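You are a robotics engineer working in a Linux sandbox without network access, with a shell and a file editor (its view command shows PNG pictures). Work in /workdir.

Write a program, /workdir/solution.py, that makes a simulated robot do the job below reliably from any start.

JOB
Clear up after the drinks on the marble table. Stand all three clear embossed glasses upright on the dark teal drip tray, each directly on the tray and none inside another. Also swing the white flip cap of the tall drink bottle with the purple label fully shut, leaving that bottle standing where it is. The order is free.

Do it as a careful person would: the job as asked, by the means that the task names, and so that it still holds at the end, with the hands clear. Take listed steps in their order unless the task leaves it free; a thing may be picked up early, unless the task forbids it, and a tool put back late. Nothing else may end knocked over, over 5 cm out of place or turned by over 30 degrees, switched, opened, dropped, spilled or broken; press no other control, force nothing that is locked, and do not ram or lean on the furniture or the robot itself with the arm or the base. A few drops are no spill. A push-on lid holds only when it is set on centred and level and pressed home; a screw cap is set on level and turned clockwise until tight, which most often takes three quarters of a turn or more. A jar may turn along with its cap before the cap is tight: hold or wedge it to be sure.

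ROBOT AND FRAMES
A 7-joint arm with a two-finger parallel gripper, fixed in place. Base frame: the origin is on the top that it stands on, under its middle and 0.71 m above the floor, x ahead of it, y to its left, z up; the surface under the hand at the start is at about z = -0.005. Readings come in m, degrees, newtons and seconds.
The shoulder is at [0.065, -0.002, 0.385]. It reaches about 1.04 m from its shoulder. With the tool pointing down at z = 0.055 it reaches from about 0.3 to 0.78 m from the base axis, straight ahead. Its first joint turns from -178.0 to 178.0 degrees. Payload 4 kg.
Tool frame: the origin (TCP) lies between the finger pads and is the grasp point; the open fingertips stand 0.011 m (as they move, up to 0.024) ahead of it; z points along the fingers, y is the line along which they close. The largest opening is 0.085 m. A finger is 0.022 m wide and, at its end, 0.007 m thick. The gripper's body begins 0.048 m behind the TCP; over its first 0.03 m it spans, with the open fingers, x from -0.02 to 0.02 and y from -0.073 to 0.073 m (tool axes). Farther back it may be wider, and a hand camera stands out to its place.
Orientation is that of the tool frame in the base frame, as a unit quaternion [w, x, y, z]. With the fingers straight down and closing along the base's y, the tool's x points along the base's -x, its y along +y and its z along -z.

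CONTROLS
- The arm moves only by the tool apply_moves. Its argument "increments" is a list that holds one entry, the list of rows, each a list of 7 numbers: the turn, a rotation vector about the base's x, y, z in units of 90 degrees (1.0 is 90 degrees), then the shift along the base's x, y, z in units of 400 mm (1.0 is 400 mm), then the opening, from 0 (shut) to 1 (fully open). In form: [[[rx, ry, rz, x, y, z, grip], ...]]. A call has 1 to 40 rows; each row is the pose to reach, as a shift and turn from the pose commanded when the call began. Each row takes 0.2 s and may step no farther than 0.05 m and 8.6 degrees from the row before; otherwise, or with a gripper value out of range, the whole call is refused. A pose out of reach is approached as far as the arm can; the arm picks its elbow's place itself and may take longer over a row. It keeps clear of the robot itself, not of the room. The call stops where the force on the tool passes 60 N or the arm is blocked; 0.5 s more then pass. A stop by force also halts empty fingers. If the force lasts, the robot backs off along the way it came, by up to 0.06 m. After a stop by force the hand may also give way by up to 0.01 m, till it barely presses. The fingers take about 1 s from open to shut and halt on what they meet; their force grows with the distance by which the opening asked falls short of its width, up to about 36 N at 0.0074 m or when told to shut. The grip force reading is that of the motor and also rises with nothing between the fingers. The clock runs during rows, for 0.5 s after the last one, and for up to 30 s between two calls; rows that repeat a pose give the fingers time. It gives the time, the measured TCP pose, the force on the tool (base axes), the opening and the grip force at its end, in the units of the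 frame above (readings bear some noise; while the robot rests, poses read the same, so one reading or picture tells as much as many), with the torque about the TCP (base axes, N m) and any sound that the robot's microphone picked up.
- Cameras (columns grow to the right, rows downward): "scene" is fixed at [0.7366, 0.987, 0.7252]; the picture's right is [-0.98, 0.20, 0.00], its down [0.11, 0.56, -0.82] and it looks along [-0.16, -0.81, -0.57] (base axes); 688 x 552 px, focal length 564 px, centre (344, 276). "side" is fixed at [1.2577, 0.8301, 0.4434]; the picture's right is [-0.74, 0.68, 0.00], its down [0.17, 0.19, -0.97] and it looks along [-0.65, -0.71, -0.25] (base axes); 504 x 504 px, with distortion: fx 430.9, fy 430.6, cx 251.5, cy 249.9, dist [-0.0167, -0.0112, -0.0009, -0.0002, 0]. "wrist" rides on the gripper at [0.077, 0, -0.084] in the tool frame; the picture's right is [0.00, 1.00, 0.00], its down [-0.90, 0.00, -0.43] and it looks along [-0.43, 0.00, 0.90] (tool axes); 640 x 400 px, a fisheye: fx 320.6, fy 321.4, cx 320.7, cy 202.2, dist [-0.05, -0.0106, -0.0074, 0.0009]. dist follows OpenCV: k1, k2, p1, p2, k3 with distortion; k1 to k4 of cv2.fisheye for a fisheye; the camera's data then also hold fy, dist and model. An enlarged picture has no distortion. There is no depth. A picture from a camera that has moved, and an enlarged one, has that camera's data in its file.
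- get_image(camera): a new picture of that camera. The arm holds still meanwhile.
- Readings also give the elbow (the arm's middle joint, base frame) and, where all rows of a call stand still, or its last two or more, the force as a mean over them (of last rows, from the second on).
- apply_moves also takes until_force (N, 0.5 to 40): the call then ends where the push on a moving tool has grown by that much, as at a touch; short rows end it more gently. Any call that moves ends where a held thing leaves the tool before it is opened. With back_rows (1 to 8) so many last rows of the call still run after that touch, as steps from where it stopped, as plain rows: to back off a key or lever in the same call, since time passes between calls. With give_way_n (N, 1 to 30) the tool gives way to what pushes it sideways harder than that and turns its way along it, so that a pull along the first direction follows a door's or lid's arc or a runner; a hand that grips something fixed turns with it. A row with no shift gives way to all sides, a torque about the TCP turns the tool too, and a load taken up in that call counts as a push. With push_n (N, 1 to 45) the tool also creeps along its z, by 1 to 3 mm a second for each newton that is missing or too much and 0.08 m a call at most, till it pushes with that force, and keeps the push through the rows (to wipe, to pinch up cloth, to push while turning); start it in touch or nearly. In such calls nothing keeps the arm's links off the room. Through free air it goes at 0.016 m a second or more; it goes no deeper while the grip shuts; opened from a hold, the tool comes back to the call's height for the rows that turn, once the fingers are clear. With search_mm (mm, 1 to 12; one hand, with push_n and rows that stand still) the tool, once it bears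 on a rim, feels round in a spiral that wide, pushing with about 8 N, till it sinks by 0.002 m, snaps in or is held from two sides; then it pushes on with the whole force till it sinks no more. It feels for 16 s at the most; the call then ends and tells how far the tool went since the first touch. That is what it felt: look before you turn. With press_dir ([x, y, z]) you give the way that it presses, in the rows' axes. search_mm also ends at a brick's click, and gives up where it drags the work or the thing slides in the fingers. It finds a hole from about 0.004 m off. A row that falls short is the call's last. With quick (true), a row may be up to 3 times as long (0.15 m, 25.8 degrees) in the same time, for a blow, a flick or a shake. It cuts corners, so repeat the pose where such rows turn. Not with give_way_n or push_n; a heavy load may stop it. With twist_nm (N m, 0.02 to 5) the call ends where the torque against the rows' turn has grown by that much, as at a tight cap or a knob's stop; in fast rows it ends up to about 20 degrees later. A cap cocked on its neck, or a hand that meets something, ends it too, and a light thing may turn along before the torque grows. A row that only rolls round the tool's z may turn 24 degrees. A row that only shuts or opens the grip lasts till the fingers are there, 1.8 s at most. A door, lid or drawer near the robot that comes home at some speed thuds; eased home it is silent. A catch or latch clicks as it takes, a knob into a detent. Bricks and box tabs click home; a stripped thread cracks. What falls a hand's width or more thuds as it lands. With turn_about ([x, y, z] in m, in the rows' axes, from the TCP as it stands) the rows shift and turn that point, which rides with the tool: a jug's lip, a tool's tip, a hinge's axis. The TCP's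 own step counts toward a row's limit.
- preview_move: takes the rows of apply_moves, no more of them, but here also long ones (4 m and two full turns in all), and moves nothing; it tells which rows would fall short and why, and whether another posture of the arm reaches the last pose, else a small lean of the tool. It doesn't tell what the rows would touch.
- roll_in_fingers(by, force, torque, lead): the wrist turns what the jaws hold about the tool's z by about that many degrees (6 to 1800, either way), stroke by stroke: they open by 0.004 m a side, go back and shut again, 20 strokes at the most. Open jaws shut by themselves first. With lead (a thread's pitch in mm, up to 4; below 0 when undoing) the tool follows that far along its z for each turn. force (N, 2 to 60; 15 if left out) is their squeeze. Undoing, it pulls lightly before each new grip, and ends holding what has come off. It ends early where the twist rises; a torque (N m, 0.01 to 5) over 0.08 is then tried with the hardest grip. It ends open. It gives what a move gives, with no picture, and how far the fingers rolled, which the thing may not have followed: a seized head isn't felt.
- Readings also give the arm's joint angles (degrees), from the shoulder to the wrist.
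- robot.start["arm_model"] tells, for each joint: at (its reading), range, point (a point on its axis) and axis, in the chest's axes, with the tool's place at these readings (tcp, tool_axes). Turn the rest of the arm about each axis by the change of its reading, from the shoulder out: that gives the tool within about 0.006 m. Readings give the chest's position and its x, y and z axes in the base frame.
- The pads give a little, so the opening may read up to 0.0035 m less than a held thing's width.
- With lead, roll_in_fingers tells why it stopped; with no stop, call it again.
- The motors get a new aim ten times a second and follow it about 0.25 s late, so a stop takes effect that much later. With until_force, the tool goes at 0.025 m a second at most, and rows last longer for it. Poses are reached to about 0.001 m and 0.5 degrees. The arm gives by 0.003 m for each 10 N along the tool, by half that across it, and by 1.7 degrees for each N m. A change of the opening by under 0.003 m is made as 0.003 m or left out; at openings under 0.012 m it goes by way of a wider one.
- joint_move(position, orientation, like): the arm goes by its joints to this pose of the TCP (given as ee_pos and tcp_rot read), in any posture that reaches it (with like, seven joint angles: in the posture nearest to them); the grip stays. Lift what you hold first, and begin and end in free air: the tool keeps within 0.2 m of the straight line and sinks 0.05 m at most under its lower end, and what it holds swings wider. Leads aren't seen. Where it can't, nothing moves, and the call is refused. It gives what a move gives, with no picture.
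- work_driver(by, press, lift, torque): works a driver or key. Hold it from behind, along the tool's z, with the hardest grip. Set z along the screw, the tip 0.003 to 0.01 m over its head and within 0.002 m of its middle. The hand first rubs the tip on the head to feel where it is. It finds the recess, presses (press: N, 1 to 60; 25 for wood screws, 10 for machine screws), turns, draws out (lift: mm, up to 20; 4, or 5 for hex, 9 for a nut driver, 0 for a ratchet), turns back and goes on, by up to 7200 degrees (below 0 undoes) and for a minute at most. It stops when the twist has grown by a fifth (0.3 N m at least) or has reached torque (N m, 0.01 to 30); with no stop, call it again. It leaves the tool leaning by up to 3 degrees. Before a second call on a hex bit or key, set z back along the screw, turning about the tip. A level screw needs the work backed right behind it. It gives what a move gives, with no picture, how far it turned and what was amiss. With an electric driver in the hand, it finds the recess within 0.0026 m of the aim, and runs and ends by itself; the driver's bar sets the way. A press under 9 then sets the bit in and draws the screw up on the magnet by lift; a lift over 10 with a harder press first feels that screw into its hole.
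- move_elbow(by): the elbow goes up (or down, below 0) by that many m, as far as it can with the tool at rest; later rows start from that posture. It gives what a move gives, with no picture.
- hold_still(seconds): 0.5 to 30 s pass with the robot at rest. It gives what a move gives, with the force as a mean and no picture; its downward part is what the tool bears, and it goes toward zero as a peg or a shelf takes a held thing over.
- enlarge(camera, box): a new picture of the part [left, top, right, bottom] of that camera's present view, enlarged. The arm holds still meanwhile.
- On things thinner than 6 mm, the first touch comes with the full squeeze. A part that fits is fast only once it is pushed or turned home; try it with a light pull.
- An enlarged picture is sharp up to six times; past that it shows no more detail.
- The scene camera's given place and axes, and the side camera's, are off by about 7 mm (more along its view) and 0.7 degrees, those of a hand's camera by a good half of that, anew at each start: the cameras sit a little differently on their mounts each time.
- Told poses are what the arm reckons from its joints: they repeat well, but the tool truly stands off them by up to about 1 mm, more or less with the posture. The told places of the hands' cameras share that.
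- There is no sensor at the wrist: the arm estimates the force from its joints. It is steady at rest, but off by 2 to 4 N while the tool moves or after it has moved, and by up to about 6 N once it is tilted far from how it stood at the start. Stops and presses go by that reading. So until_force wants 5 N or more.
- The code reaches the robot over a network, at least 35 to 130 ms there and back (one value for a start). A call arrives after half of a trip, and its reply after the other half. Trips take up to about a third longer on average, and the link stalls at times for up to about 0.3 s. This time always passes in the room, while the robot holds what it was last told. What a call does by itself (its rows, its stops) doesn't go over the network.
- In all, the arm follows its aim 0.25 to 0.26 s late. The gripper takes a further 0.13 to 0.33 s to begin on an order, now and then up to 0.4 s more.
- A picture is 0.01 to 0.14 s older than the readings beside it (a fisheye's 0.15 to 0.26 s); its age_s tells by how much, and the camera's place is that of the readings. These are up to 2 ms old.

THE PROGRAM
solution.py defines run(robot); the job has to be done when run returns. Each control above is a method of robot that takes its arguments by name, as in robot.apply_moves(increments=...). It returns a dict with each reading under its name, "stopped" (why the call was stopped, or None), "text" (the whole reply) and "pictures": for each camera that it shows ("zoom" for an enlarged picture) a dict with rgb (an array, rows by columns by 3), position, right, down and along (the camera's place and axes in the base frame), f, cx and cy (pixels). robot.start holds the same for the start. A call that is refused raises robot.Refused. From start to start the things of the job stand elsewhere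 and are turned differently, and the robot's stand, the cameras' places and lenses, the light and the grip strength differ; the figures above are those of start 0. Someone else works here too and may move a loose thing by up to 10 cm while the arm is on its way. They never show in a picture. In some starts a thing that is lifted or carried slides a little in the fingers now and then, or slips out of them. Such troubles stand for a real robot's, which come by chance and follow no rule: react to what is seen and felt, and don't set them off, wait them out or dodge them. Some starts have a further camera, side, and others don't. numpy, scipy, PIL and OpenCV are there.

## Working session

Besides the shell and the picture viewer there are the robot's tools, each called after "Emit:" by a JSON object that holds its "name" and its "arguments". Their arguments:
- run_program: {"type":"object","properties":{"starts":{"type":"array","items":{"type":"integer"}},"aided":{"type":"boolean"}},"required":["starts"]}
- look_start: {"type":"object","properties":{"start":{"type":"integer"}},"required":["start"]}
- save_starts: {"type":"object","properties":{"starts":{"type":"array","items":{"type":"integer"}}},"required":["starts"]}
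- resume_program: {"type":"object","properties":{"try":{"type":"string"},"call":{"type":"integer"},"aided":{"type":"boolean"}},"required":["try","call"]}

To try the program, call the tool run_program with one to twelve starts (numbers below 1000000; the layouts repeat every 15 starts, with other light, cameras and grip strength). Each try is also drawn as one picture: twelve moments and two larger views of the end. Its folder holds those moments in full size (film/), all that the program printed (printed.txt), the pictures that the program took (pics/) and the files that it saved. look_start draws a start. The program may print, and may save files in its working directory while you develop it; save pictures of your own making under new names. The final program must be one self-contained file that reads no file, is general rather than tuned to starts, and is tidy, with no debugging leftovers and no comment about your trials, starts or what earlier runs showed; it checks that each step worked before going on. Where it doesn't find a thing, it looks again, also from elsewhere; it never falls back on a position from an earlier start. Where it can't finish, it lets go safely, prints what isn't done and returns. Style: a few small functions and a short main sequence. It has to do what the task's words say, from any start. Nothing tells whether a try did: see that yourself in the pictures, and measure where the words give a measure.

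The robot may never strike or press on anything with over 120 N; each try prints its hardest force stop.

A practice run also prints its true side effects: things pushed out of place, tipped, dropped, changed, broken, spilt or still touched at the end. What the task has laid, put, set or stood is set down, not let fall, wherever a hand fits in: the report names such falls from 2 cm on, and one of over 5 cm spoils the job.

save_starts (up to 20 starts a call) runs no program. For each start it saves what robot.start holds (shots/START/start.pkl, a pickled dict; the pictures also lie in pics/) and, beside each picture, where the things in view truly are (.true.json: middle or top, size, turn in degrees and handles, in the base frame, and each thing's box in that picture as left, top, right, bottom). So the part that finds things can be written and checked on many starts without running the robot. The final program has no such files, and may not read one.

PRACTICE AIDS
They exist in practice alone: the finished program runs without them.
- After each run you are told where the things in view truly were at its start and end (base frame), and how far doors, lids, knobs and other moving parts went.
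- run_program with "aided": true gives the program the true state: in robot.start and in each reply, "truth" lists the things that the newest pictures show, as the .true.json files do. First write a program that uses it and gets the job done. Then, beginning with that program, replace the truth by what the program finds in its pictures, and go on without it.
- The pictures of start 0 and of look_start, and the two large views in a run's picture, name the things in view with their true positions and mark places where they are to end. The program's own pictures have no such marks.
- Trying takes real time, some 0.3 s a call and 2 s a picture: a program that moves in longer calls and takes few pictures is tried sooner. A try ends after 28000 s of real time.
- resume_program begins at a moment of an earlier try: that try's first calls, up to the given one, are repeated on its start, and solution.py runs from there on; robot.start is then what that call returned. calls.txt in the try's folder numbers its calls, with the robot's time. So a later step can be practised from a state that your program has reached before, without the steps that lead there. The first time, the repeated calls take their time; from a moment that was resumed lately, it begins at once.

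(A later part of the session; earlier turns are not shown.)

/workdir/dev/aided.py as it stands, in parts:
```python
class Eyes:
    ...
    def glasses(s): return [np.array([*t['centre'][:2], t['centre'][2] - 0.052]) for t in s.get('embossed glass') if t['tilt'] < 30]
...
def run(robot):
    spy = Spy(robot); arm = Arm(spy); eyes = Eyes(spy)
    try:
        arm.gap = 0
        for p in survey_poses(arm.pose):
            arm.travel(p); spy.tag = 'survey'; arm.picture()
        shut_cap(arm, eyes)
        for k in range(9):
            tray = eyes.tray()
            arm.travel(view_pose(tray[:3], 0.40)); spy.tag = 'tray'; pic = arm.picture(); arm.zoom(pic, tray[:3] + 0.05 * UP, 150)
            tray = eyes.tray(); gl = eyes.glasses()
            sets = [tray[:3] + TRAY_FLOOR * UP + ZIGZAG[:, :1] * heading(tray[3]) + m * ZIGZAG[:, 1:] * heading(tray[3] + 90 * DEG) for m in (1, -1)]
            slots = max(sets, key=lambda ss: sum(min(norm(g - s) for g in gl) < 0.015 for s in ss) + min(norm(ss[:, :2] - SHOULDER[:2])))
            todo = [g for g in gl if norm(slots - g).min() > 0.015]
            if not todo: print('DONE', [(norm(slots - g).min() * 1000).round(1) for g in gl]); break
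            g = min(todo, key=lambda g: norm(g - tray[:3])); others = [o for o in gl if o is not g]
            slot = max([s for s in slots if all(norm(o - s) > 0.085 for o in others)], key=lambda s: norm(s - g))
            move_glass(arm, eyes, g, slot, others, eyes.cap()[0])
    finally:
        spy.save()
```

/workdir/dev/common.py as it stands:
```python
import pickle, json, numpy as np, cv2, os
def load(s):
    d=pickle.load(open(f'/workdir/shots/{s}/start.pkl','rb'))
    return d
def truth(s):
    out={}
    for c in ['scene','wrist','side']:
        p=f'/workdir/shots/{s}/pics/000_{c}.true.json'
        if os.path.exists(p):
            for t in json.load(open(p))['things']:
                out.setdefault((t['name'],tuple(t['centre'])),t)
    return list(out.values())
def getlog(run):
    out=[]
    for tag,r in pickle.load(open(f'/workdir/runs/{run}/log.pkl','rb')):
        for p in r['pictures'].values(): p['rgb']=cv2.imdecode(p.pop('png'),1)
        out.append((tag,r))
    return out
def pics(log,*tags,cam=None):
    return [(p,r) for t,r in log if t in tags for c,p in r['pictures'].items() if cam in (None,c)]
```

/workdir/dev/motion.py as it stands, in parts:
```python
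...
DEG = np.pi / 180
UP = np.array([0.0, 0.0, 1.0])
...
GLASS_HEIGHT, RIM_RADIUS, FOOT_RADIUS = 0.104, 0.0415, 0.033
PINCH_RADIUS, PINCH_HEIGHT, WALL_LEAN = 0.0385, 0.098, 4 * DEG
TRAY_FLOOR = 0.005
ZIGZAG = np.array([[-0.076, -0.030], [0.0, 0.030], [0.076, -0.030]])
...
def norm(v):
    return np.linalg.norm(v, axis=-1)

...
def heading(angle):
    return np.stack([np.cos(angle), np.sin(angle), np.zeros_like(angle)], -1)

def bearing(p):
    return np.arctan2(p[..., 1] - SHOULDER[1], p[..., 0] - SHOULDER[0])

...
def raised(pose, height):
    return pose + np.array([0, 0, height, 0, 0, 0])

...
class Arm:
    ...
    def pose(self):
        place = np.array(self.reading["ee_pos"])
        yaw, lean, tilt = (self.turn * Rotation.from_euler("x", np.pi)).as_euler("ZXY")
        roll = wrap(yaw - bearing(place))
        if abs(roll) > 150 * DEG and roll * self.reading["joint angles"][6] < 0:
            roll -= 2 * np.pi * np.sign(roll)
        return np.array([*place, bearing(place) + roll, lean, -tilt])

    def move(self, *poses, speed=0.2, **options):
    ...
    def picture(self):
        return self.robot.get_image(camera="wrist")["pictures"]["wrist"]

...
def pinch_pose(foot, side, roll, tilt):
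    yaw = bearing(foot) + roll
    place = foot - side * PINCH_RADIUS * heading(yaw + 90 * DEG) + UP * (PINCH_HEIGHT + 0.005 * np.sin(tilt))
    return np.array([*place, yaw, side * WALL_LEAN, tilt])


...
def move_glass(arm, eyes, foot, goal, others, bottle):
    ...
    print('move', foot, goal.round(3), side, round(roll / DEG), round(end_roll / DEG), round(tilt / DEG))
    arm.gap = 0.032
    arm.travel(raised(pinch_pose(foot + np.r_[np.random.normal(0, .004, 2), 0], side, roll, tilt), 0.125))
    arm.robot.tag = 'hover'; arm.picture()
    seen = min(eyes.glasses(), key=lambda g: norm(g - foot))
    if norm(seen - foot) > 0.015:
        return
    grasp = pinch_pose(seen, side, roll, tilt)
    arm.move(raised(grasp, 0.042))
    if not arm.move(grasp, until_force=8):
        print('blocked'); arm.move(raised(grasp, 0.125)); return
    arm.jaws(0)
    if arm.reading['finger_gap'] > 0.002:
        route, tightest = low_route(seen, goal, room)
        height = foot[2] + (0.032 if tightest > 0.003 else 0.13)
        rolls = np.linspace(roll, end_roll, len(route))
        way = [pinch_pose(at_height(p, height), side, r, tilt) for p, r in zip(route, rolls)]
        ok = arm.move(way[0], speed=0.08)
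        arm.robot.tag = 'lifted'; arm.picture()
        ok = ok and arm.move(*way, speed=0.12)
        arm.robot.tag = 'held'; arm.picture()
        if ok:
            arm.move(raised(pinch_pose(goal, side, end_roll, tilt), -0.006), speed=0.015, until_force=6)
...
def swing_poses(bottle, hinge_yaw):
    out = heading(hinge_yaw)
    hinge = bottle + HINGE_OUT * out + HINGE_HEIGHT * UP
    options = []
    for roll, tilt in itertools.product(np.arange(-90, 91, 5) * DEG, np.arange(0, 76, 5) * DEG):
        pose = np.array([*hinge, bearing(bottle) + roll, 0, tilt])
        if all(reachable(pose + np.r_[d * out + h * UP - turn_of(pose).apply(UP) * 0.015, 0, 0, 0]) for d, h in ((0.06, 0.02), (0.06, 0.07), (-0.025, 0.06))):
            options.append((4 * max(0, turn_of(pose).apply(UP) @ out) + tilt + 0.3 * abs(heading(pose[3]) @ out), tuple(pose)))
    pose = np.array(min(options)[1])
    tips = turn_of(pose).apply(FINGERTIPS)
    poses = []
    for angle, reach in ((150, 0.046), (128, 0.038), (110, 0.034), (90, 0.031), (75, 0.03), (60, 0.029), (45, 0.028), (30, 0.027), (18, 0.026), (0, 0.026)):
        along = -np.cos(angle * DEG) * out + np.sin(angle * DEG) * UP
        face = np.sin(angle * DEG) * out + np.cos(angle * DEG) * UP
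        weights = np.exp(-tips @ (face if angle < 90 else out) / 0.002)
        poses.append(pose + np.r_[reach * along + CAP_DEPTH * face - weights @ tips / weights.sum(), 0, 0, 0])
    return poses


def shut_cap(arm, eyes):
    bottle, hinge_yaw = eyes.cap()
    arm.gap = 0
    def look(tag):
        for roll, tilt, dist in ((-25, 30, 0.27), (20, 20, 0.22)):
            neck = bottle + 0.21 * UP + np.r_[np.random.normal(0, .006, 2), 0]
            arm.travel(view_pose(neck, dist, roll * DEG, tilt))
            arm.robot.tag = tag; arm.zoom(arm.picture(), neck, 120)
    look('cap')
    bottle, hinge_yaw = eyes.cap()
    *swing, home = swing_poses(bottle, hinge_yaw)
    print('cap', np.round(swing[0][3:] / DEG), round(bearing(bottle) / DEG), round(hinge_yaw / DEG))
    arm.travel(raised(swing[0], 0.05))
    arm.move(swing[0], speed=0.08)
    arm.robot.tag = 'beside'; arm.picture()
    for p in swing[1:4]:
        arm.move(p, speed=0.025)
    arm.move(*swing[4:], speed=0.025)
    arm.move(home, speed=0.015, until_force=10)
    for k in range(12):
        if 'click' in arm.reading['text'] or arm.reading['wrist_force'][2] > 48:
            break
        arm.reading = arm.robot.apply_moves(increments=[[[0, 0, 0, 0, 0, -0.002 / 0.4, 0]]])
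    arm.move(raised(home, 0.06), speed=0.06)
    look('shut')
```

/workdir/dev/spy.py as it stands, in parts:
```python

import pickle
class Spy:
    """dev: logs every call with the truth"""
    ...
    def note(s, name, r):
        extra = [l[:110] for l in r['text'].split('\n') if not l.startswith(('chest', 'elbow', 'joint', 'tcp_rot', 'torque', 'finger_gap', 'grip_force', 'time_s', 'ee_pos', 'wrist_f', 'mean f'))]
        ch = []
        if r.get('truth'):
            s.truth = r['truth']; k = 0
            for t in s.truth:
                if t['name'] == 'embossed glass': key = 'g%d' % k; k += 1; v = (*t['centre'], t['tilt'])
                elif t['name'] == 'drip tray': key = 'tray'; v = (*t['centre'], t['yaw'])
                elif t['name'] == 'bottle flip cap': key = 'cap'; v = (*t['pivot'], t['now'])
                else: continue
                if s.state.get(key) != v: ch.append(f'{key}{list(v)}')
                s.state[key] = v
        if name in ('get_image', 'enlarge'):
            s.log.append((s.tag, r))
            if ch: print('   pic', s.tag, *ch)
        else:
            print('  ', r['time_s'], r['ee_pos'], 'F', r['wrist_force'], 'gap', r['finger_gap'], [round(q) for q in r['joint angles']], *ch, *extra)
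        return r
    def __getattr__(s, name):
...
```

```bash
cd /workdir; python3 - <<'E'
s=open('dev/motion.py').read()
a=s.index("    arm.move(home, speed=0.015, until_force=10)"); b=s.index("    arm.move(raised(home, 0.06)")
s=s[:a]+'''    arm.move(home, speed=0.015, until_force=10)
    for k in range(6):
        if 'click' in arm.reading['text'] or arm.reading['wrist_force'][2] > 45:
            break
        arm.move(raised(arm.pose, -0.016), speed=0.02, until_force=15)
'''+s[b:]
open('dev/motion.py','w').write(s)
s=open('dev/spy.py').read()
s=s.replace("import pickle\n","import pickle, builtins\n_out = open('trace.txt', 'w')\ndef print(*a): builtins.print(*a, file=_out, flush=True)\n")
open('dev/spy.py','w').write(s)
E
cat dev/motion.py dev/spy.py dev/aided.py > solution.py;  grep -A3 '^move' runs/005_start0/printed.txt | cut -c1-140 | sed -n 6,14p; grep -B3 -A14 '^blocked' runs/005_start14/printed.txt | cut -c1-140
```

```text
move [ 0.784  0.214 -0.005] [0.32  0.186 0.   ] 1 -80 0 0
   89.6 [0.7497, 0.196, 0.2181] F [1.3, 1.3, 0.9] gap 0.032 [18, 66, 10, 30, -10, 81, -76]
   91.6 [0.7509, 0.1969, 0.1355] F [0.6, -0.1, -1.3] gap 0.032 [18, 70, 9, 37, -10, 70, -76] g2[0.77, 0.31, 0.047, 0]
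   93.9 [0.7487, 0.1965, 0.0923] F [1.7, 1.3, 1.3] gap 0.032 [18, 72, 9, 39, -10, 66, -75]
--
move [ 0.77   0.31  -0.005] [ 0.665  0.26  -0.005] 1 0 0 15
   106.5 [0.7858, 0.2855, 0.2195] F [0.9, 1.2, -2.2] gap 0.032 [18, 68, -8, 26, 3, 71, 3]
   108.0 [0.7845, 0.274, 0.1358] F [1.2, 0.8, -1.3] gap 0.032 [16, 70, -8, 37, 3, 58, 4]
   110.2 [0.7856, 0.2751, 0.0945] F [1.1, 0.8, -0.6] gap 0.032 [16, 74, -8, 38, 3, 54, 4]
   62.9 [0.2092, -0.3318, 0.2235] F [-0.5, -0.1, -0.9] gap 0.0321 [-74, 23, -6, 117, -2, 41, 10]
   64.2 [0.2142, -0.3257, 0.1392] F [-1.4, -0.2, -1.3] gap 0.0321 [-73, 34, -7, 121, 0, 26, 9] g1[0.2, -0.338, 0.052, 0]
   65.7 [0.2144, -0.3273, 0.1258] F [-0.6, -0.1, 0.6] gap 0.0321 [-73, 36, -7, 122, 0, 23, 9] stopped in row 2: the force on the tool change
blocked
   67.0 [0.2142, -0.3263, 0.2228] F [0.7, -1.6, -0.4] gap 0.0321 [-75, 23, -8, 117, -2, 40, 10]
   70.1 [0.4723, -0.4099, 0.3067] F [-0.4, -2.4, 0.6] gap 0.0321 [-49, 42, -9, 64, 7, 75, -4]
move [ 0.2   -0.338  0.   ] [ 0.518 -0.475  0.005] 1 0 0 0
   72.9 [0.163, -0.3516, 0.2229] F [0.2, -0.9, 0.4] gap 0.0321 [-81, 24, -5, 116, -3, 41, 12]
   74.4 [0.1649, -0.3524, 0.14] F [-0.9, -0.4, 0.5] gap 0.0321 [-80, 34, -4, 120, -4, 26, 12]
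   77.4 [0.1651, -0.3535, 0.0984] F [-0.6, -1.4, 0.3] gap 0.0321 [-80, 40, -4, 121, -4, 19, 13]
   78.9 [0.1648, -0.3536, 0.0981] F [-1.0, -0.2, -1.3] gap 0.0049 [-80, 41, -4, 121, -4, 19, 13]
   79.9 [0.1635, -0.3521, 0.1301] F [-0.5, -0.2, -2.7] gap 0.0049 [-80, 36, -4, 121, -4, 24, 13] g1[0.199, -0.336, 0.084, 0]
   83.9 [0.4911, -0.501, 0.1295] F [-0.3, -0.1, -4.1] gap 0.0049 [-53, 64, -5, 52, 1, 65, 5] g1[0.519, -0.473, 0.08, 1]
   pic held g1[0.52, -0.473, 0.081, 1]
   86.8 [0.4908, -0.5023, 0.1043] F [0.0, -0.8, -3.0] gap 0.0049 [-53, 66, -5, 51, 1, 64, 5] g1[0.518, -0.474, 0.055, 0] stopped in row 11: 
   88.0 [0.4908, -0.5023, 0.1046] F [0.0, 0.0, -0.9] gap 0.02 [-53, 66, -5, 51, 1, 63, 5]
   89.2 [0.4906, -0.5018, 0.1643] F [-0.2, 0.5, 0.0] gap 0.02 [-53, 62, -5, 49, 0, 70, 5]
   91.2 [0.4734, -0.4107, 0.3072] F [0.3, -0.9, 0.2] gap 0.02 [-47, 42, -4, 64, 2, 75, -1]
```

Emit:
{"name": "run_program", "arguments": {"starts": [1,2,3,4,5,6,7,8], "aided": true}}

```text
start 1: the program ran to its end; ended at 119 s after 89 calls; force stops 0; side effects: none; picture: runs/006_start1/film.png
truly, at the start (base frame, m): embossed glass middle [0.491, 0.221, 0.047], turned 125.0 degrees; drip tray middle [0.373, 0.021, 0.002], turned 80.0 degrees; embossed glass middle [0.737, 0.028, 0.047], turned -153.0 degrees; embossed glass middle [0.718, 0.253, 0.047], turned 122.0 degrees; bottle flip cap middle [0.907, -0.159, 0.205], turned to 128.0 degrees (shut 0.0, open 150.0)
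truly, at the end (base frame, m): embossed glass middle [0.39, -0.057, 0.05], turned 89.0 degrees; drip tray middle [0.373, 0.021, 0.002], turned 80.0 degrees; embossed glass middle [0.344, 0.025, 0.05], turned -156.0 degrees; embossed glass middle [0.416, 0.092, 0.05], turned 137.0 degrees; bottle flip cap middle [0.936, -0.13, 0.206], turned to -0.0 degrees (shut 0.0, open 150.0); folded paper middle [0.349, -0.235, 0.001], its own corners [[0.276, -0.2, -0.005], [0.358, -0.269, -0.005], [0.382, -0.223, -0.005], [0.278, -0.195, -0.005]], 100% lying open; folded paper middle [0.223, -0.223, 0.0], its own corners [[0.268, -0.178, 0.008], [0.174, -0.263, -0.005], [0.179, -0.268, -0.005], [0.271, -0.182, 0.008]], 100% lying open; tea box flap middle [0.418, -0.423, 0.273], turned to 79.9 degrees (shut 0.0, open 160.0); glass rack middle [0.623, -0.263, 0.109], turned -135.0 degrees
truly, parts that move: bottle flip cap turns from 0 (shut) to 150 (open) degrees: 128 at the start, -0 to 128 on the way, -0 at the end; tea box flap turns from 0 (shut) to 160 (open) degrees: 79.9 at the start, 79.9 to 79.9 on the way, 79.9 at the end

start 2: the program ran to its end; ended at 155 s after 108 calls; force stops 0; side effects: none; picture: runs/006_start2/film.png
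truly, at the start (base frame, m): embossed glass middle [0.57, 0.441, 0.051], turned 130.0 degrees; drip tray middle [0.332, 0.202, 0.006], turned 176.0 degrees; embossed glass middle [0.768, 0.217, 0.051], turned 122.0 degrees; embossed glass middle [0.902, 0.138, 0.051], turned -122.0 degrees; bottle flip cap middle [0.953, -0.031, 0.209], turned to 128.0 degrees (shut 0.0, open 150.0)
truly, at the end (base frame, m): embossed glass middle [0.258, 0.238, 0.054], turned 145.0 degrees; drip tray middle [0.332, 0.202, 0.006], turned 176.0 degrees; embossed glass middle [0.33, 0.173, 0.054], turned -171.0 degrees; embossed glass middle [0.409, 0.227, 0.054], turned -83.0 degrees; bottle flip cap middle [0.98, -0.001, 0.212], turned to 6.2 degrees (shut 0.0, open 150.0)
truly, parts that move: bottle flip cap turns from 0 (shut) to 150 (open) degrees: 128 at the start, 5.1 to 128 on the way, 6.2 at the end; tea box flap turns from 0 (shut) to 160 (open) degrees: 79.9 at the start, 79.9 to 79.9 on the way, 79.9 at the end; left table drawer slides from 0 (shut) to 440 (open) mm: 0 at the start, 0 to 0 on the way, 0 at the end

start 3: the program ran to its end; ended at 132 s after 99 calls; force stops 0; side effects: none; picture: runs/006_start3/film.png
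truly, at the start (base frame, m): embossed glass middle [0.649, 0.366, 0.045], turned 11.0 degrees; drip tray middle [0.507, -0.009, 0.0], turned -127.0 degrees; embossed glass middle [0.661, 0.158, 0.045], turned 151.0 degrees; embossed glass middle [0.815, 0.211, 0.045], turned 112.0 degrees; bottle flip cap middle [0.958, -0.119, 0.203], turned to 128.0 degrees (shut 0.0, open 150.0); tea box flap middle [0.465, -0.374, 0.271], turned to 79.9 degrees (shut 0.0, open 160.0); folded paper middle [0.4, -0.184, -0.001], its own corners [[0.326, -0.148, -0.007], [0.407, -0.218, -0.007], [0.432, -0.173, -0.007], [0.329, -0.143, -0.007]], 100% lying open; glass rack middle [0.672, -0.218, 0.107], turned -136.0 degrees
truly, at the end (base frame, m): embossed glass middle [0.578, 0.035, 0.048], turned -17.0 degrees; drip tray middle [0.508, -0.009, 0.0], turned -127.0 degrees; embossed glass middle [0.487, -0.088, 0.048], turned 125.0 degrees; embossed glass middle [0.483, 0.008, 0.048], turned 53.0 degrees; bottle flip cap middle [0.988, -0.091, 0.204], turned to -0.0 degrees (shut 0.0, open 150.0); glass rack middle [0.672, -0.218, 0.107], turned -136.0 degrees; folded paper middle [0.4, -0.184, -0.001], its own corners [[0.326, -0.148, -0.007], [0.407, -0.218, -0.007], [0.432, -0.173, -0.007], [0.329, -0.143, -0.007]], 100% lying open; tea box flap middle [0.465, -0.374, 0.271], turned to 79.9 degrees (shut 0.0, open 160.0); folded paper middle [0.274, -0.169, -0.002], its own corners [[0.319, -0.125, 0.006], [0.224, -0.209, -0.007], [0.229, -0.214, -0.007], [0.323, -0.129, 0.006]], 100% lying open; empty cake cup middle [0.827, -0.068, 0.011], turned -131.0 degrees; folded paper middle [0.295, -0.235, 0.0], its own corners [[0.26, -0.185, -0.002], [0.297, -0.271, -0.002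], [0.327, -0.251, -0.004], [0.264, -0.182, -0.002]], 100% lying open; desiccant sachet middle [0.806, -0.117, -0.003]; tall tea box middle [0.461, -0.402, 0.116], turned -98.0 degrees
truly, parts that move: bottle flip cap turns from 0 (shut) to 150 (open) degrees: 128 at the start, -0 to 128 on the way, -0 at the end; tea box flap turns from 0 (shut) to 160 (open) degrees: 79.9 at the start, 79.9 to 79.9 on the way, 79.9 at the end

start 4: the program ran to its end; ended at 127 s after 99 calls; force stops 0; side effects: none; picture: runs/006_start4/film.png
truly, at the start (base frame, m): embossed glass middle [0.327, 0.296, 0.052], turned -142.0 degrees; drip tray middle [0.379, 0.112, 0.007], turned 50.0 degrees; embossed glass middle [0.649, 0.08, 0.052], turned -30.0 degrees; embossed glass middle [0.559, 0.237, 0.052], turned -142.0 degrees; bottle flip cap middle [0.828, -0.116, 0.21], turned to 128.0 degrees (shut 0.0, open 150.0); tea box flap middle [0.37, -0.431, 0.278], turned to 79.9 degrees (shut 0.0, open 160.0); glass rack middle [0.556, -0.25, 0.114], turned -129.0 degrees; tall tea box middle [0.371, -0.459, 0.123], turned -91.0 degrees; folded paper middle [0.282, -0.252, 0.006], its own corners [[0.205, -0.225, 0.0], [0.294, -0.284, 0.0], [0.313, -0.236, 0.0], [0.207, -0.219, 0.0]], 100% lying open; shopping bag middle [0.313, -0.481, 0.079]
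truly, at the end (base frame, m): embossed glass middle [0.352, 0.036, 0.055], turned 177.0 degrees; drip tray middle [0.379, 0.112, 0.007], turned 50.0 degrees; embossed glass middle [0.451, 0.152, 0.055], turned -18.0 degrees; embossed glass middle [0.356, 0.132, 0.055], turned -136.0 degrees; bottle flip cap middle [0.853, -0.084, 0.211], turned to -0.0 degrees (shut 0.0, open 150.0)
truly, parts that move: bottle flip cap turns from 0 (shut) to 150 (open) degrees: 128 at the start, -0 to 128 on the way, -0 at the end; tea box flap turns from 0 (shut) to 160 (open) degrees: 79.9 at the start, 79.9 to 79.9 on the way, 79.9 at the end

start 5: the program ran to its end; ended at 117 s after 89 calls; force stops 0; side effects: none; picture: runs/006_start5/film.png
truly, at the start (base frame, m): embossed glass middle [0.175, 0.648, 0.049], turned 143.0 degrees; drip tray middle [0.149, 0.351, 0.005], turned 1.0 degrees; embossed glass middle [0.331, 0.64, 0.049], turned -57.0 degrees; embossed glass middle [0.52, 0.542, 0.049], turned -80.0 degrees; bottle flip cap middle [0.748, 0.542, 0.207], turned to 128.0 degrees (shut 0.0, open 150.0); tea box flap middle [0.59, 0.01, 0.275], turned to 79.9 degrees (shut 0.0, open 160.0); glass rack middle [0.621, 0.268, 0.112], turned -90.0 degrees; tall tea box middle [0.608, -0.012, 0.12], turned -52.0 degrees; folded paper middle [0.409, 0.094, 0.003], its own corners [[0.332, 0.066, -0.003], [0.438, 0.076, -0.003], [0.423, 0.126, -0.003], [0.33, 0.072, -0.003]], 100% lying open; shopping bag middle [0.577, -0.065, 0.076]; folded paper middle [0.373, -0.016, 0.005], its own corners [[0.312, -0.008, 0.003], [0.4, -0.04, 0.002], [0.407, -0.005, 0.0], [0.313, -0.002, 0.002]], 100% lying open
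truly, at the end (base frame, m): embossed glass middle [0.149, 0.321, 0.052], turned 138.0 degrees; drip tray middle [0.149, 0.351, 0.005], turned 1.0 degrees; embossed glass middle [0.074, 0.379, 0.052], turned -46.0 degrees; embossed glass middle [0.224, 0.383, 0.052], turned -42.0 degrees; bottle flip cap middle [0.748, 0.584, 0.208], turned to -0.0 degrees (shut 0.0, open 150.0)
truly, parts that move: bottle flip cap turns from 0 (shut) to 150 (open) degrees: 128 at the start, -0 to 128 on the way, -0 at the end; tea box flap turns from 0 (shut) to 160 (open) degrees: 79.9 at the start, 79.9 to 79.9 on the way, 79.9 at the end; left table drawer slides from 0 (shut) to 440 (open) mm: 0 at the start, 0 to 0 on the way, 0 at the end

start 6: the program ran to its end; ended at 155 s after 108 calls; force stops 0; side effects: none; picture: runs/006_start6/film.png
truly, at the start (base frame, m): embossed glass middle [0.675, 0.226, 0.043], turned 5.0 degrees; drip tray middle [0.356, 0.178, -0.002], turned -128.0 degrees; embossed glass middle [0.702, 0.382, 0.043], turned 126.0 degrees; embossed glass middle [0.811, 0.493, 0.043], turned -72.0 degrees; bottle flip cap middle [0.96, -0.022, 0.201], turned to 128.0 degrees (shut 0.0, open 150.0); tea box flap middle [0.504, -0.339, 0.269], turned to 79.9 degrees (shut 0.0, open 160.0); glass rack middle [0.69, -0.157, 0.105], turned -128.0 degrees
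truly, at the end (base frame, m): embossed glass middle [0.334, 0.101, 0.046], turned 2.0 degrees; drip tray middle [0.356, 0.178, -0.002], turned -128.0 degrees; embossed glass middle [0.334, 0.196, 0.046], turned 72.0 degrees; embossed glass middle [0.427, 0.221, 0.046], turned -78.0 degrees; bottle flip cap middle [0.985, 0.009, 0.204], turned to 6.2 degrees (shut 0.0, open 150.0)
truly, parts that move: bottle flip cap turns from 0 (shut) to 150 (open) degrees: 128 at the start, 4.9 to 128 on the way, 6.2 at the end; tea box flap turns from 0 (shut) to 160 (open) degrees: 79.9 at the start, 79.9 to 79.9 on the way, 79.9 at the end

start 7: the program ran to its end; ended at 141 s after 93 calls; force stops 0; side effects: none; picture: runs/006_start7/film.png
truly, at the start (base frame, m): embossed glass middle [0.22, 0.265, 0.046], turned -56.0 degrees; drip tray middle [0.167, -0.288, 0.001], turned 158.0 degrees; embossed glass middle [0.442, 0.122, 0.046], turned 21.0 degrees; embossed glass middle [0.361, 0.281, 0.046], turned -43.0 degrees; bottle flip cap middle [0.757, 0.051, 0.204], turned to 128.0 degrees (shut 0.0, open 150.0); hair tie packet middle [0.549, 0.344, 0.001]; tissue roll middle [0.678, 0.429, 0.051], turned -89.0 degrees; tissue sheet middle [0.689, 0.416, 0.048], its own corners [[0.703, 0.461, -0.006], [0.7, 0.461, 0.101], [0.647, 0.415, 0.102], [0.648, 0.415, -0.006]], 6% lying open; tissue sheet middle [0.678, 0.443, 0.048], its own corners [[0.648, 0.416, -0.006], [0.646, 0.416, 0.102], [0.709, 0.419, 0.104], [0.708, 0.416, -0.004]], 6% lying open
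truly, at the end (base frame, m): embossed glass middle [0.229, -0.343, 0.049], turned -179.0 degrees; drip tray middle [0.167, -0.288, 0.001], turned 158.0 degrees; embossed glass middle [0.087, -0.288, 0.049], turned -82.0 degrees; embossed glass middle [0.178, -0.26, 0.049], turned -153.0 degrees; bottle flip cap middle [0.756, 0.091, 0.207], turned to 6.2 degrees (shut 0.0, open 150.0); folded paper middle [0.325, -0.483, -0.001], its own corners [[0.324, -0.42, 0.006], [0.32, -0.546, -0.006], [0.328, -0.546, -0.006], [0.33, -0.42, 0.006]], 100% lying open; folded paper middle [0.422, -0.401, -0.001], its own corners [[0.346, -0.429, -0.006], [0.453, -0.419, -0.006], [0.436, -0.369, -0.006], [0.344, -0.424, -0.006]], 100% lying open; folded paper middle [0.388, -0.512, 0.001], its own corners [[0.327, -0.504, -0.001], [0.415, -0.536, -0.001], [0.422, -0.5, -0.004], [0.328, -0.498, -0.001]], 100% lying open; folded paper middle [0.374, -0.53, -0.003], its own corners [[0.388, -0.469, -0.006], [0.354, -0.589, 0.001], [0.361, -0.591, 0.001], [0.393, -0.471, -0.006]], 100% lying open
truly, parts that move: bottle flip cap turns from 0 (shut) to 150 (open) degrees: 128 at the start, 4.1 to 128 on the way, 6.2 at the end; tea box flap turns from 0 (shut) to 160 (open) degrees: 79.9 at the start, 79.9 to 79.9 on the way, 79.9 at the end

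start 8: the program ran to its end; ended at 178 s after 119 calls; force stops 0; side effects: none; picture: runs/006_start8/film.png
truly, at the start (base frame, m): embossed glass middle [0.575, 0.249, 0.046], turned 68.0 degrees; drip tray middle [0.346, 0.167, 0.001], turned -140.0 degrees; embossed glass middle [0.879, 0.023, 0.046], turned -42.0 degrees; embossed glass middle [0.868, 0.193, 0.046], turned -26.0 degrees; bottle flip cap middle [0.954, -0.151, 0.203], turned to 128.0 degrees (shut 0.0, open 150.0)
truly, at the end (base frame, m): embossed glass middle [0.308, 0.097, 0.048], turned 61.0 degrees; drip tray middle [0.346, 0.167, 0.001], turned -140.0 degrees; embossed glass middle [0.423, 0.194, 0.048], turned -21.0 degrees; embossed glass middle [0.327, 0.19, 0.049], turned 1.0 degrees; bottle flip cap middle [0.985, -0.124, 0.205], turned to -0.0 degrees (shut 0.0, open 150.0)
truly, parts that move: bottle flip cap turns from 0 (shut) to 150 (open) degrees: 128 at the start, -0 to 128 on the way, -0 at the end; tea box flap turns from 0 (shut) to 160 (open) degrees: 79.9 at the start, 79.9 to 79.9 on the way, 79.9 at the end
```

```bash
cd /workdir; for s in 1 2 3 7; do grep -A14 '^cap' runs/006_start$s/trace.txt | sed '2,6d; s/gap [0-9.]* \[[^]]*\]//' | cut -c1-125; done; cat > dev/slips.py <<'E'
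from common import *
import sys,glob
from scipy.spatial.transform import Rotation as Ro
for run in sorted(glob.glob('/workdir/runs/'+sys.argv[1]+'*')):
    run=run.split('/')[-1]; l=getlog(run); o=[]
    for t,r in l:
        if t in('lifted','held'):
            g=min([x for x in r['truth'] if x['name']=='embossed glass'],key=lambda g:np.linalg.norm(np.array(g['centre'])-r['ee_pos']))
            yaw=(Ro.from_quat(r['tcp_rot'],scalar_first=True)*Ro.from_euler('x',np.pi)).as_euler('ZXY')[0]
            d=Ro.from_euler('z',-yaw).apply(np.array(g['centre'])-r['ee_pos'])*1000
            o.append(('| ' if t=='lifted' else '>')+'%d,%d,%d/%d'%(*np.round(d),g['tilt']))
    print(run,*o)
E
cd dev; python3 slips.py 00[56]
```

```text
cap [-28.   0.  40.] -8 -135
   41.6 [0.9274, -0.1299, 0.2423] F [-0.7, 0.1, 1.3]  cap[0.921, -0.144, 0.195, 13.8]
   43.0 [0.9337, -0.1224, 0.2393] F [-1.7, -0.4, 3.3]  cap[0.924, -0.14, 0.196, 5.7]
   44.7 [0.9366, -0.1223, 0.2381] F [-3.0, -1.2, 14.6]  cap[0.927, -0.14, 0.197, 3.9]
   46.1 [0.9406, -0.121, 0.2364] F [-2.4, -0.3, 25.8]  cap[0.931, -0.14, 0.197, -0.0] heard: click
   47.8 [0.9259, -0.1233, 0.2632] F [-0.3, -0.6, 0.8]  cap[0.922, -0.144, 0.195, -0.0]
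   49.4 [0.8384, -0.0731, 0.3492] F [-1.5, 0.8, 0.2] 
   51.5 [0.8412, -0.1489, 0.3088] F [-1.0, 0.3, -0.6] 
   55.7 [0.3768, 0.021, 0.3021] F [-1.2, 0.1, 0.2] 
move [ 0.491  0.221 -0.005] [ 0.389 -0.059  0.   ] 1 0 0 0
cap [-15.   0.  45.] 0 -131
   44.7 [0.9703, -0.0019, 0.246] F [-1.7, 0.6, 0.9]  cap[0.967, -0.015, 0.199, 17.4]
   46.3 [0.9759, 0.0074, 0.2418] F [-2.8, -1.9, 3.2]  cap[0.969, -0.011, 0.2, 6.0]
   47.7 [0.9791, 0.0079, 0.2412] F [-3.1, -1.3, 14.2]  cap[0.973, -0.011, 0.2, 5.1]
   49.6 [0.9826, 0.0106, 0.2418] F [-1.7, -0.7, 2.3]  cap[0.977, -0.008, 0.201, 6.0] stops so far: 1 stopped in row 4: the ar
   51.0 [0.9856, 0.0105, 0.241] F [-2.8, 0.8, 12.8]  cap[0.98, -0.008, 0.202, 5.2] stops so far: 1
   53.1 [0.9893, 0.0113, 0.2416] F [-2.0, 0.6, 4.3]  cap[0.984, -0.007, 0.202, 6.0] stops so far: 2 stopped in row 5: the arm
   54.5 [0.993, 0.0123, 0.2406] F [-2.9, -0.1, 13.9]  cap[0.988, -0.006, 0.202, 5.2] stops so far: 2
   56.4 [0.9974, 0.0147, 0.2407] F [-1.8, 0.6, 2.9]  cap[0.993, -0.004, 0.203, 6.0] stops so far: 3 stopped in row 4: the arm
   58.4 [0.975, 0.0057, 0.2967] F [-0.9, 1.8, 0.0]  cap[0.968, -0.015, 0.199, 6.2] stops so far: 3
cap [-26.   0.  50.] -6 -136
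   43.0 [0.9752, -0.0906, 0.2399] F [0.4, 0.3, 1.4]  cap[0.973, -0.105, 0.193, 18.0]
   44.5 [0.982, -0.0827, 0.2354] F [-0.7, 0.5, 3.8]  cap[0.976, -0.102, 0.194, 5.7]
   46.1 [0.9854, -0.0814, 0.2346] F [-1.0, 0.7, 14.3]  cap[0.979, -0.101, 0.195, 4.6]
   47.9 [0.9892, -0.0796, 0.2333] F [-0.7, 0.4, 2.6]  cap[0.982, -0.101, 0.195, -0.0] heard: click stops so far: 1 stopped in
   49.5 [0.9814, -0.0828, 0.2911] F [-0.5, 0.1, -0.8]  cap[0.973, -0.105, 0.193, -0.0] stops so far: 1
   50.9 [0.8781, -0.0162, 0.3362] F [0.1, 0.9, -0.1]  stops so far: 1
   53.0 [0.8944, -0.1109, 0.292] F [-1.0, 0.4, -0.1]  stops so far: 1
   56.4 [0.5109, -0.0099, 0.2999] F [0.4, 0.3, -1.0]  stops so far: 1
move [ 0.661  0.158 -0.007] [ 0.485 -0.088 -0.002] 1 0 0 0
cap [3. 0. 5.] 8 -89
   42.6 [0.7576, 0.0881, 0.2404] F [-1.3, -0.8, 0.3]  cap[0.756, 0.072, 0.194, 15.7]
   44.2 [0.7586, 0.0982, 0.2364] F [-1.6, -2.8, 5.4]  cap[0.757, 0.076, 0.195, 5.8]
   46.0 [0.7614, 0.0985, 0.2368] F [-0.8, -1.4, 2.1]  cap[0.76, 0.077, 0.195, 5.9] stopped in row 5: the force on the tool ch
   48.0 [0.7631, 0.0985, 0.2375] F [-2.1, -0.5, 1.7]  cap[0.761, 0.077, 0.195, 6.0] stopped in row 5: the force on the tool c
   49.7 [0.7626, 0.0984, 0.2368] F [-1.3, -0.9, 3.3]  cap[0.761, 0.076, 0.195, 5.9] stopped in row 5: the force on the tool c
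   51.5 [0.7631, 0.0983, 0.237] F [-0.7, -3.1, 2.2]  stopped in row 5: the force on the tool changed by as much as was asked;
   53.2 [0.7627, 0.098, 0.2369] F [-0.9, -1.8, 2.9]  cap[0.761, 0.076, 0.195, 5.8] stopped in row 5: the force on the tool ch
   54.7 [0.7641, 0.0986, 0.2359] F [-3.6, -2.3, 16.7]  cap[0.762, 0.076, 0.195, 4.1]
   56.3 [0.7554, 0.0974, 0.2778] F [-1.8, -1.1, -1.0]  cap[0.757, 0.072, 0.194, 6.2]Traceback (most recent call last):
  File "/workdir/dev/slips.py", line 8, in <module>
    g=min([x for x in r['truth'] if x['name']=='embossed glass'],key=lambda g:np.linalg.norm(np.array(g['centre'])-r['ee_pos']))
  File "/workdir/dev/slips.py", line 8, in <lambda>
    g=min([x for x in r['truth'] if x['name']=='embossed glass'],key=lambda g:np.linalg.norm(np.array(g['centre'])-r['ee_pos']))
                                                                                                                   ~^^^^^^^^^^
KeyError: 'ee_pos'
```

```bash
cd /workdir; grep -n -E " 4[2-7]\.. s" runs/006_start2/calls.txt; grep -m1 "stopped in row 4: the ar" runs/006_start2/trace.txt | cut -c120-; python3 - <<'E'
s=open('dev/spy.py').read()
s=s.replace("s.log.append((s.tag, r))","s.log.append((s.tag, {**s.last, **r}))").replace("        else:\n            print('  ', r['time_s']","        else:\n            s.last = r\n            print('  ', r['time_s']")
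open('dev/spy.py','w').write(s)
E
cat > dev/e4.py <<'E'
def run(robot):
    spy = Spy(robot); arm = Arm(spy); arm.gap=0
    out=heading(-131*DEG)
    p=arm.pose+np.r_[-0.006*out-0.004*UP,0,0,0]
    arm.move(p,speed=0.015)
    for f in (15,25,35,45):
        d=(p[:2]-arm.pose[:2])/0.4
        arm.reading=spy.apply_moves(increments=[[[0,0,0,float(d[0]*min(1,k/5)),float(d[1]*min(1,k/5)),0,0] for k in range(1,11)]],push_n=f,press_dir=[0,0,-1])
    arm.move(raised(arm.pose,0.07),speed=0.05)
E
cat dev/motion.py dev/spy.py dev/e4.py > solution.py; cd dev; python3 - <<'E'
s=open('common.py').read()
s+='''
def tool_of(pic,start):
    from scipy.spatial.transform import Rotation as Ro
    w=start['pictures']['wrist']; R0=Ro.from_quat(start['tcp_rot'],scalar_first=True).as_matrix()
    C=lambda p:np.array([p['right'],p['down'],p['along']]).T
    R=C(pic)@C(w).T@R0
    return pic['position']-R@R0.T@(w['position']-start['ee_pos']),Ro.from_matrix(R)
'''
open('common.py','w').write(s)
s=open('slips.py').read()
s=s.replace("            g=min(","            r['ee_pos'],R=tool_of(r['pictures']['wrist'],l[0][1]); r['tcp_rot']=R.as_quat(scalar_first=True)\n            g=min(")
open('slips.py','w').write(s)
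E
python3 slips.py 00[56]
```

```text
31:31 44.7 s apply_moves
32:32 46.3 s apply_moves
33:33 47.7 s apply_moves
 stops so far: 1 stopped in row 4: the arm was blocked; the commanded pose is now the measured one
005_start0 | -1,39,-46/1 >0,39,-45/1 | 3,39,-47/2 >3,39,-46/2 | 0,40,-45/1 >-1,39,-45/1 | 4,38,-45/2 >3,38,-45/2 | 0,39,-46/1 >0,39,-46/1
005_start14 | -1,39,-46/0 >0,40,-49/1 | 0,39,-47/0 >-1,39,-46/1 | 0,40,-46/1 >-1,41,-48/1
006_start1 | -1,40,-46/1 >-1,39,-45/1 | 0,-39,-50/1 >-1,-39,-50/1 | -1,38,-45/1 >-1,39,-44/1
006_start2 | 0,40,-54/2 >1,40,-60/1 | -1,39,-46/1 >-1,39,-46/1 | 5,-38,-48/2 >9,-39,-53/4 | -1,39,-45/0 >-1,39,-45/1
006_start3 | 0,38,-45/1 >0,39,-45/0 | -1,-40,-46/1 >-1,-40,-46/1 | 0,38,-46/1 >0,38,-45/1
006_start4 | 0,40,-46/1 >-1,40,-46/1 | 0,-38,-45/1 >0,-39,-45/1 | 0,40,-45/1 >0,40,-45/1
006_start5 | -2,40,-45/1 >-2,39,-45/1 | -1,-39,-45/1 >-1,-39,-45/1 | -1,39,-46/1 >0,40,-45/1
006_start6 | 2,40,-47/1 >1,40,-46/1 | 1,-38,-46/1 >1,-38,-46/1 | 4,38,-48/2 >4,38,-47/2 | 1,40,-46/1 >1,40,-45/1
006_start7 | 1,39,-46/1 >0,40,-46/1 | 0,40,-45/1 >-1,41,-45/1 | 0,-40,-46/1 >-1,-40,-46/1
006_start8 | 1,40,-46/1 >1,40,-53/1 | 5,39,-44/2 >4,39,-45/2 | 1,-37,-46/0 >0,-39,-50/1 | 7,40,-46/2 >6,40,-47/2 | 0,40,-46/1 >0,40,-46/1
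```

Emit:
{"name": "resume_program", "arguments": {"try": "006_start2", "call": 31, "aided": true}}

```text
start 2: the program ran to its end; ended at 60 s after 6 calls; force stops 0; side effects: none; picture: runs/007_start2/film.png
truly, at the start (base frame, m): embossed glass middle [0.57, 0.441, 0.051], turned 130.0 degrees; drip tray middle [0.332, 0.202, 0.006], turned 176.0 degrees; embossed glass middle [0.768, 0.217, 0.051], turned 122.0 degrees; embossed glass middle [0.902, 0.138, 0.051], turned -122.0 degrees; bottle flip cap middle [0.953, -0.031, 0.209], turned to 128.0 degrees (shut 0.0, open 150.0)
truly, at the end (base frame, m): embossed glass middle [0.57, 0.441, 0.051], turned 130.0 degrees; drip tray middle [0.332, 0.202, 0.006], turned 176.0 degrees; embossed glass middle [0.768, 0.217, 0.051], turned 122.0 degrees; embossed glass middle [0.902, 0.138, 0.051], turned -122.0 degrees; bottle flip cap middle [0.981, 0.0, 0.21], turned to -0.0 degrees (shut 0.0, open 150.0); drink bottle middle [0.98, -0.001, 0.105], turned -130.0 degrees; empty cake cup middle [0.819, 0.01, 0.017], turned -126.0 degrees; desiccant sachet middle [0.801, -0.041, 0.002]; cotton pad middle [1.055, 0.206, 0.009], turned -175.0 degrees; cotton pad bag middle [1.057, 0.205, 0.007]; cotton pad middle [1.058, 0.206, 0.006], turned -175.0 degrees; cotton pad middle [1.061, 0.207, 0.002], turned -175.0 degrees; tissue sheet middle [1.149, 0.285, 0.053], its own corners [[1.189, 0.309, -0.001], [1.187, 0.311, 0.106], [1.116, 0.313, 0.107], [1.118, 0.312, -0.001]], 6% lying open; tissue roll middle [1.149, 0.302, 0.056], turned -131.0 degrees; glass rack middle [0.676, -0.152, 0.113], turned -131.0 degrees; tissue sheet middle [1.158, 0.313, 0.053], its own corners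 [[1.118, 0.313, -0.001], [1.117, 0.314, 0.107], [1.165, 0.274, 0.109], [1.162, 0.272, 0.001]], 6% lying open
truly, parts that move: bottle flip cap turns from 0 (shut) to 150 (open) degrees: 128 at the start, -0 to 128 on the way, -0 at the end; tea box flap turns from 0 (shut) to 160 (open) degrees: 79.9 at the start, 79.9 to 79.9 on the way, 79.9 at the end
```

```bash
cd /workdir; sed 's/gap [0-9.]* \[[^]]*\]//' runs/007_start2/trace.txt | cut -c1-250
```

```text
   44.7 [0.9704, -0.002, 0.2462] F [-1.7, 0.6, 0.9]  g0[0.57, 0.441, 0.051, 0] tray[0.332, 0.202, 0.006, 176.0] g1[0.768, 0.217, 0.051, 0] g2[0.902, 0.138, 0.051, 0] cap[0.967, -0.015, 0.199, 17.4]
   45.9 [0.9741, 0.0031, 0.2424] F [-2.3, -0.3, 1.1]  cap[0.967, -0.015, 0.199, 7.1]
   48.5 [0.9779, 0.003, 0.2411] F [-3.4, 0.3, 13.9]  cap[0.971, -0.015, 0.2, 5.1]
   51.6 [0.9781, 0.0042, 0.2413] F [-2.9, -0.3, 3.7]  cap[0.972, -0.014, 0.2, 6.0] stops so far: 1 stopped in row 10: the arm was blocked; the commanded pose is now the measured one
   54.7 [0.9836, 0.0042, 0.2388] F [-2.8, 0.2, 2.8]  cap[0.977, -0.015, 0.201, -0.0] heard: click stops so far: 2 stopped in row 10: the arm was blocked; the commanded pose is now the measured one
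   57.8 [0.9876, 0.0072, 0.2381] F [-2.0, 0.1, 2.5]  cap[0.983, -0.013, 0.202, -0.0] stops so far: 3 stopped in row 10: the arm was blocked; the commanded pose is now the measured one
   60.0 [0.9871, 0.007, 0.3063] F [-2.9, 0.3, 0.6]  cap[0.968, -0.016, 0.199, -0.0] stops so far: 3
```

```bash
cd /workdir; cat > dev/e4.py <<'E'
def run(robot):
    spy = Spy(robot); arm = Arm(spy); arm.gap=0
    out=heading(-131*DEG)
    p=arm.pose+np.r_[-0.006*out-0.004*UP,0,0,0]
    for f in (15,22,30,40):
        arm.move(p,speed=0.015)
        d=np.array([-0.2,0,-1])
        rows=[[0,0,0,*map(float,d*0.0025*k/0.4),0] for k in range(1,21)]+[[0,0,0,*map(float,d*(0.05-0.01*k)/0.4),0] for k in range(1,6)]
        arm.reading=spy.apply_moves(increments=[rows],until_force=f,back_rows=5)
        print(arm.reading['stopped'])
    arm.move(raised(arm.pose,0.07),speed=0.05)
E
cat dev/motion.py dev/spy.py dev/e4.py > solution.py
```

```text
(no output)
```

Emit:
{"name": "resume_program", "arguments": {"try": "006_start2", "call": 31, "aided": true}}

```text
start 2: the program ran to its end; ended at 80 s after 9 calls; force stops 0; side effects: none; picture: runs/008_start2/film.png
truly, at the start (base frame, m): embossed glass middle [0.57, 0.441, 0.051], turned 130.0 degrees; drip tray middle [0.332, 0.202, 0.006], turned 176.0 degrees; embossed glass middle [0.768, 0.217, 0.051], turned 122.0 degrees; embossed glass middle [0.902, 0.138, 0.051], turned -122.0 degrees; bottle flip cap middle [0.953, -0.031, 0.209], turned to 128.0 degrees (shut 0.0, open 150.0)
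truly, at the end (base frame, m): embossed glass middle [0.57, 0.441, 0.051], turned 130.0 degrees; drip tray middle [0.332, 0.202, 0.006], turned 176.0 degrees; embossed glass middle [0.768, 0.217, 0.051], turned 122.0 degrees; embossed glass middle [0.902, 0.138, 0.051], turned -122.0 degrees; bottle flip cap middle [0.981, 0.0, 0.21], turned to -0.0 degrees (shut 0.0, open 150.0); drink bottle middle [0.98, 0.0, 0.105], turned -131.0 degrees; empty cake cup middle [0.819, 0.01, 0.017], turned -126.0 degrees; desiccant sachet middle [0.801, -0.041, 0.002]; cotton pad middle [1.055, 0.206, 0.009], turned -175.0 degrees; cotton pad bag middle [1.057, 0.205, 0.007]; cotton pad middle [1.058, 0.206, 0.006], turned -175.0 degrees; cotton pad middle [1.061, 0.207, 0.002], turned -175.0 degrees; tissue sheet middle [1.149, 0.285, 0.053], its own corners [[1.189, 0.309, -0.001], [1.187, 0.311, 0.106], [1.116, 0.313, 0.107], [1.118, 0.312, -0.001]], 6% lying open; glass rack middle [0.676, -0.152, 0.113], turned -131.0 degrees; tissue roll middle [1.149, 0.302, 0.056], turned -131.0 degrees; tissue sheet middle [1.158, 0.313, 0.053], its own corners [[1.118, 0.313, -0.001], [1.117, 0.314, 0.107], [1.165, 0.274, 0.109], [1.162, 0.272, 0.001]], 6% lying open
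truly, parts that move: bottle flip cap turns from 0 (shut) to 150 (open) degrees: 128 at the start, -0 to 128 on the way, -0 at the end
```

```bash
cd /workdir; sed 's/gap [0-9.]* \[[^]]*\]//' runs/008_start2/trace.txt | cut -c1-200
```

```text
   44.7 [0.9704, -0.002, 0.2462] F [-1.7, 0.6, 0.9]  g0[0.57, 0.441, 0.051, 0] tray[0.332, 0.202, 0.006, 176.0] g1[0.768, 0.217, 0.051, 0] g2[0.902, 0.138, 0.051, 0] cap[0.967, -0.015, 0.199, 17.4]
   45.9 [0.9741, 0.0031, 0.2424] F [-2.3, -0.3, 1.1]  cap[0.967, -0.015, 0.199, 7.1]
   50.4 [0.9832, 0.0022, 0.29] F [-3.2, 0.4, 0.9]  cap[0.967, -0.015, 0.199, 6.2] a touch in row 11; it went on from row 21
None
   54.4 [0.9753, 0.0028, 0.243] F [-1.0, -1.0, 1.3] 
   59.5 [0.9846, 0.0029, 0.289] F [-2.4, 0.6, 0.7]  a touch in row 15; it went on from row 21
None
   63.3 [0.9748, 0.0032, 0.2424] F [-1.8, 0.7, 2.3] 
   69.9 [0.9741, 0.0027, 0.2416] F [-0.9, -0.9, -0.1]  cap[0.967, -0.015, 0.199, -0.0] heard: click
None
   70.7 [0.975, 0.0032, 0.2428] F [-1.5, -0.2, 0.1] 
   77.4 [0.9745, 0.0035, 0.2427] F [-2.6, 0.9, -0.7] 
None
   79.6 [0.9747, 0.0027, 0.313] F [-2.3, 0.1, 1.0] 
```

```bash
cd /workdir; python3 - <<'E'
s=open('dev/motion.py').read()
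a=s.index("    arm.move(home, speed=0.015, until_force=10)"); b=s.index("    arm.move(raised(home, 0.06)")
s=s[:a]+'''    arm.move(home, raised(home, -0.009), speed=0.015)
    print('borne', round(arm.pose[2] - home[2], 4))
    for force in (25, 33, 40):
        down = -UP - 0.15 * heading(bearing(home))
        rows = [[0, 0, 0, *(down * d / 0.4), 0] for d in [*np.linspace(0.0025, 0.07, 28), 0.06, 0.045, 0.03, 0.015, 0, -0.015]]
        arm.reading = arm.robot.apply_moves(increments=[np.array(rows).tolist()], until_force=force, back_rows=6)
        if 'click' in arm.reading['text']:
            break
        arm.move(raised(home, 0.01), speed=0.1)
        arm.move(raised(home, -0.009), speed=0.02)
'''+s[b:]
s=s.replace("(60, 0.029), (45, 0.028), (30, 0.027), (18, 0.026), (0, 0.026)","(60, 0.029), (45, 0.029), (30, 0.029), (18, 0.029), (6, 0.029)")
s=s.replace("0.0385, 0.098, 4 * DEG","0.0385, 0.094, 4 * DEG").replace("0.005 * np.sin(tilt)","0.011 * np.sin(tilt)").replace("(0.032 if tight","(0.042 if tight")
s=s.replace("    arm.move(raised(grasp, 0.042))\n","""    arm.move(raised(grasp, 0.046))
    arm.robot.tag = 'pre'; arm.picture()
    if min(norm(g - seen) for g in eyes.glasses()) > 0.008:
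        print('MOVED'); return
""")
s=s.replace("TRAY_FLOOR = 0.005","TRAY_FLOOR = 0.003")
open('dev/motion.py','w').write(s)
E
sed -i 's/arm.travel(view_pose(tray\[:3\], 0.40))/arm.gap = FULL_GAP; arm.travel(view_pose(tray[:3], 0.42))/' dev/aided.py
cat dev/motion.py dev/spy.py dev/aided.py > solution.py
```

```text
(no output)
```

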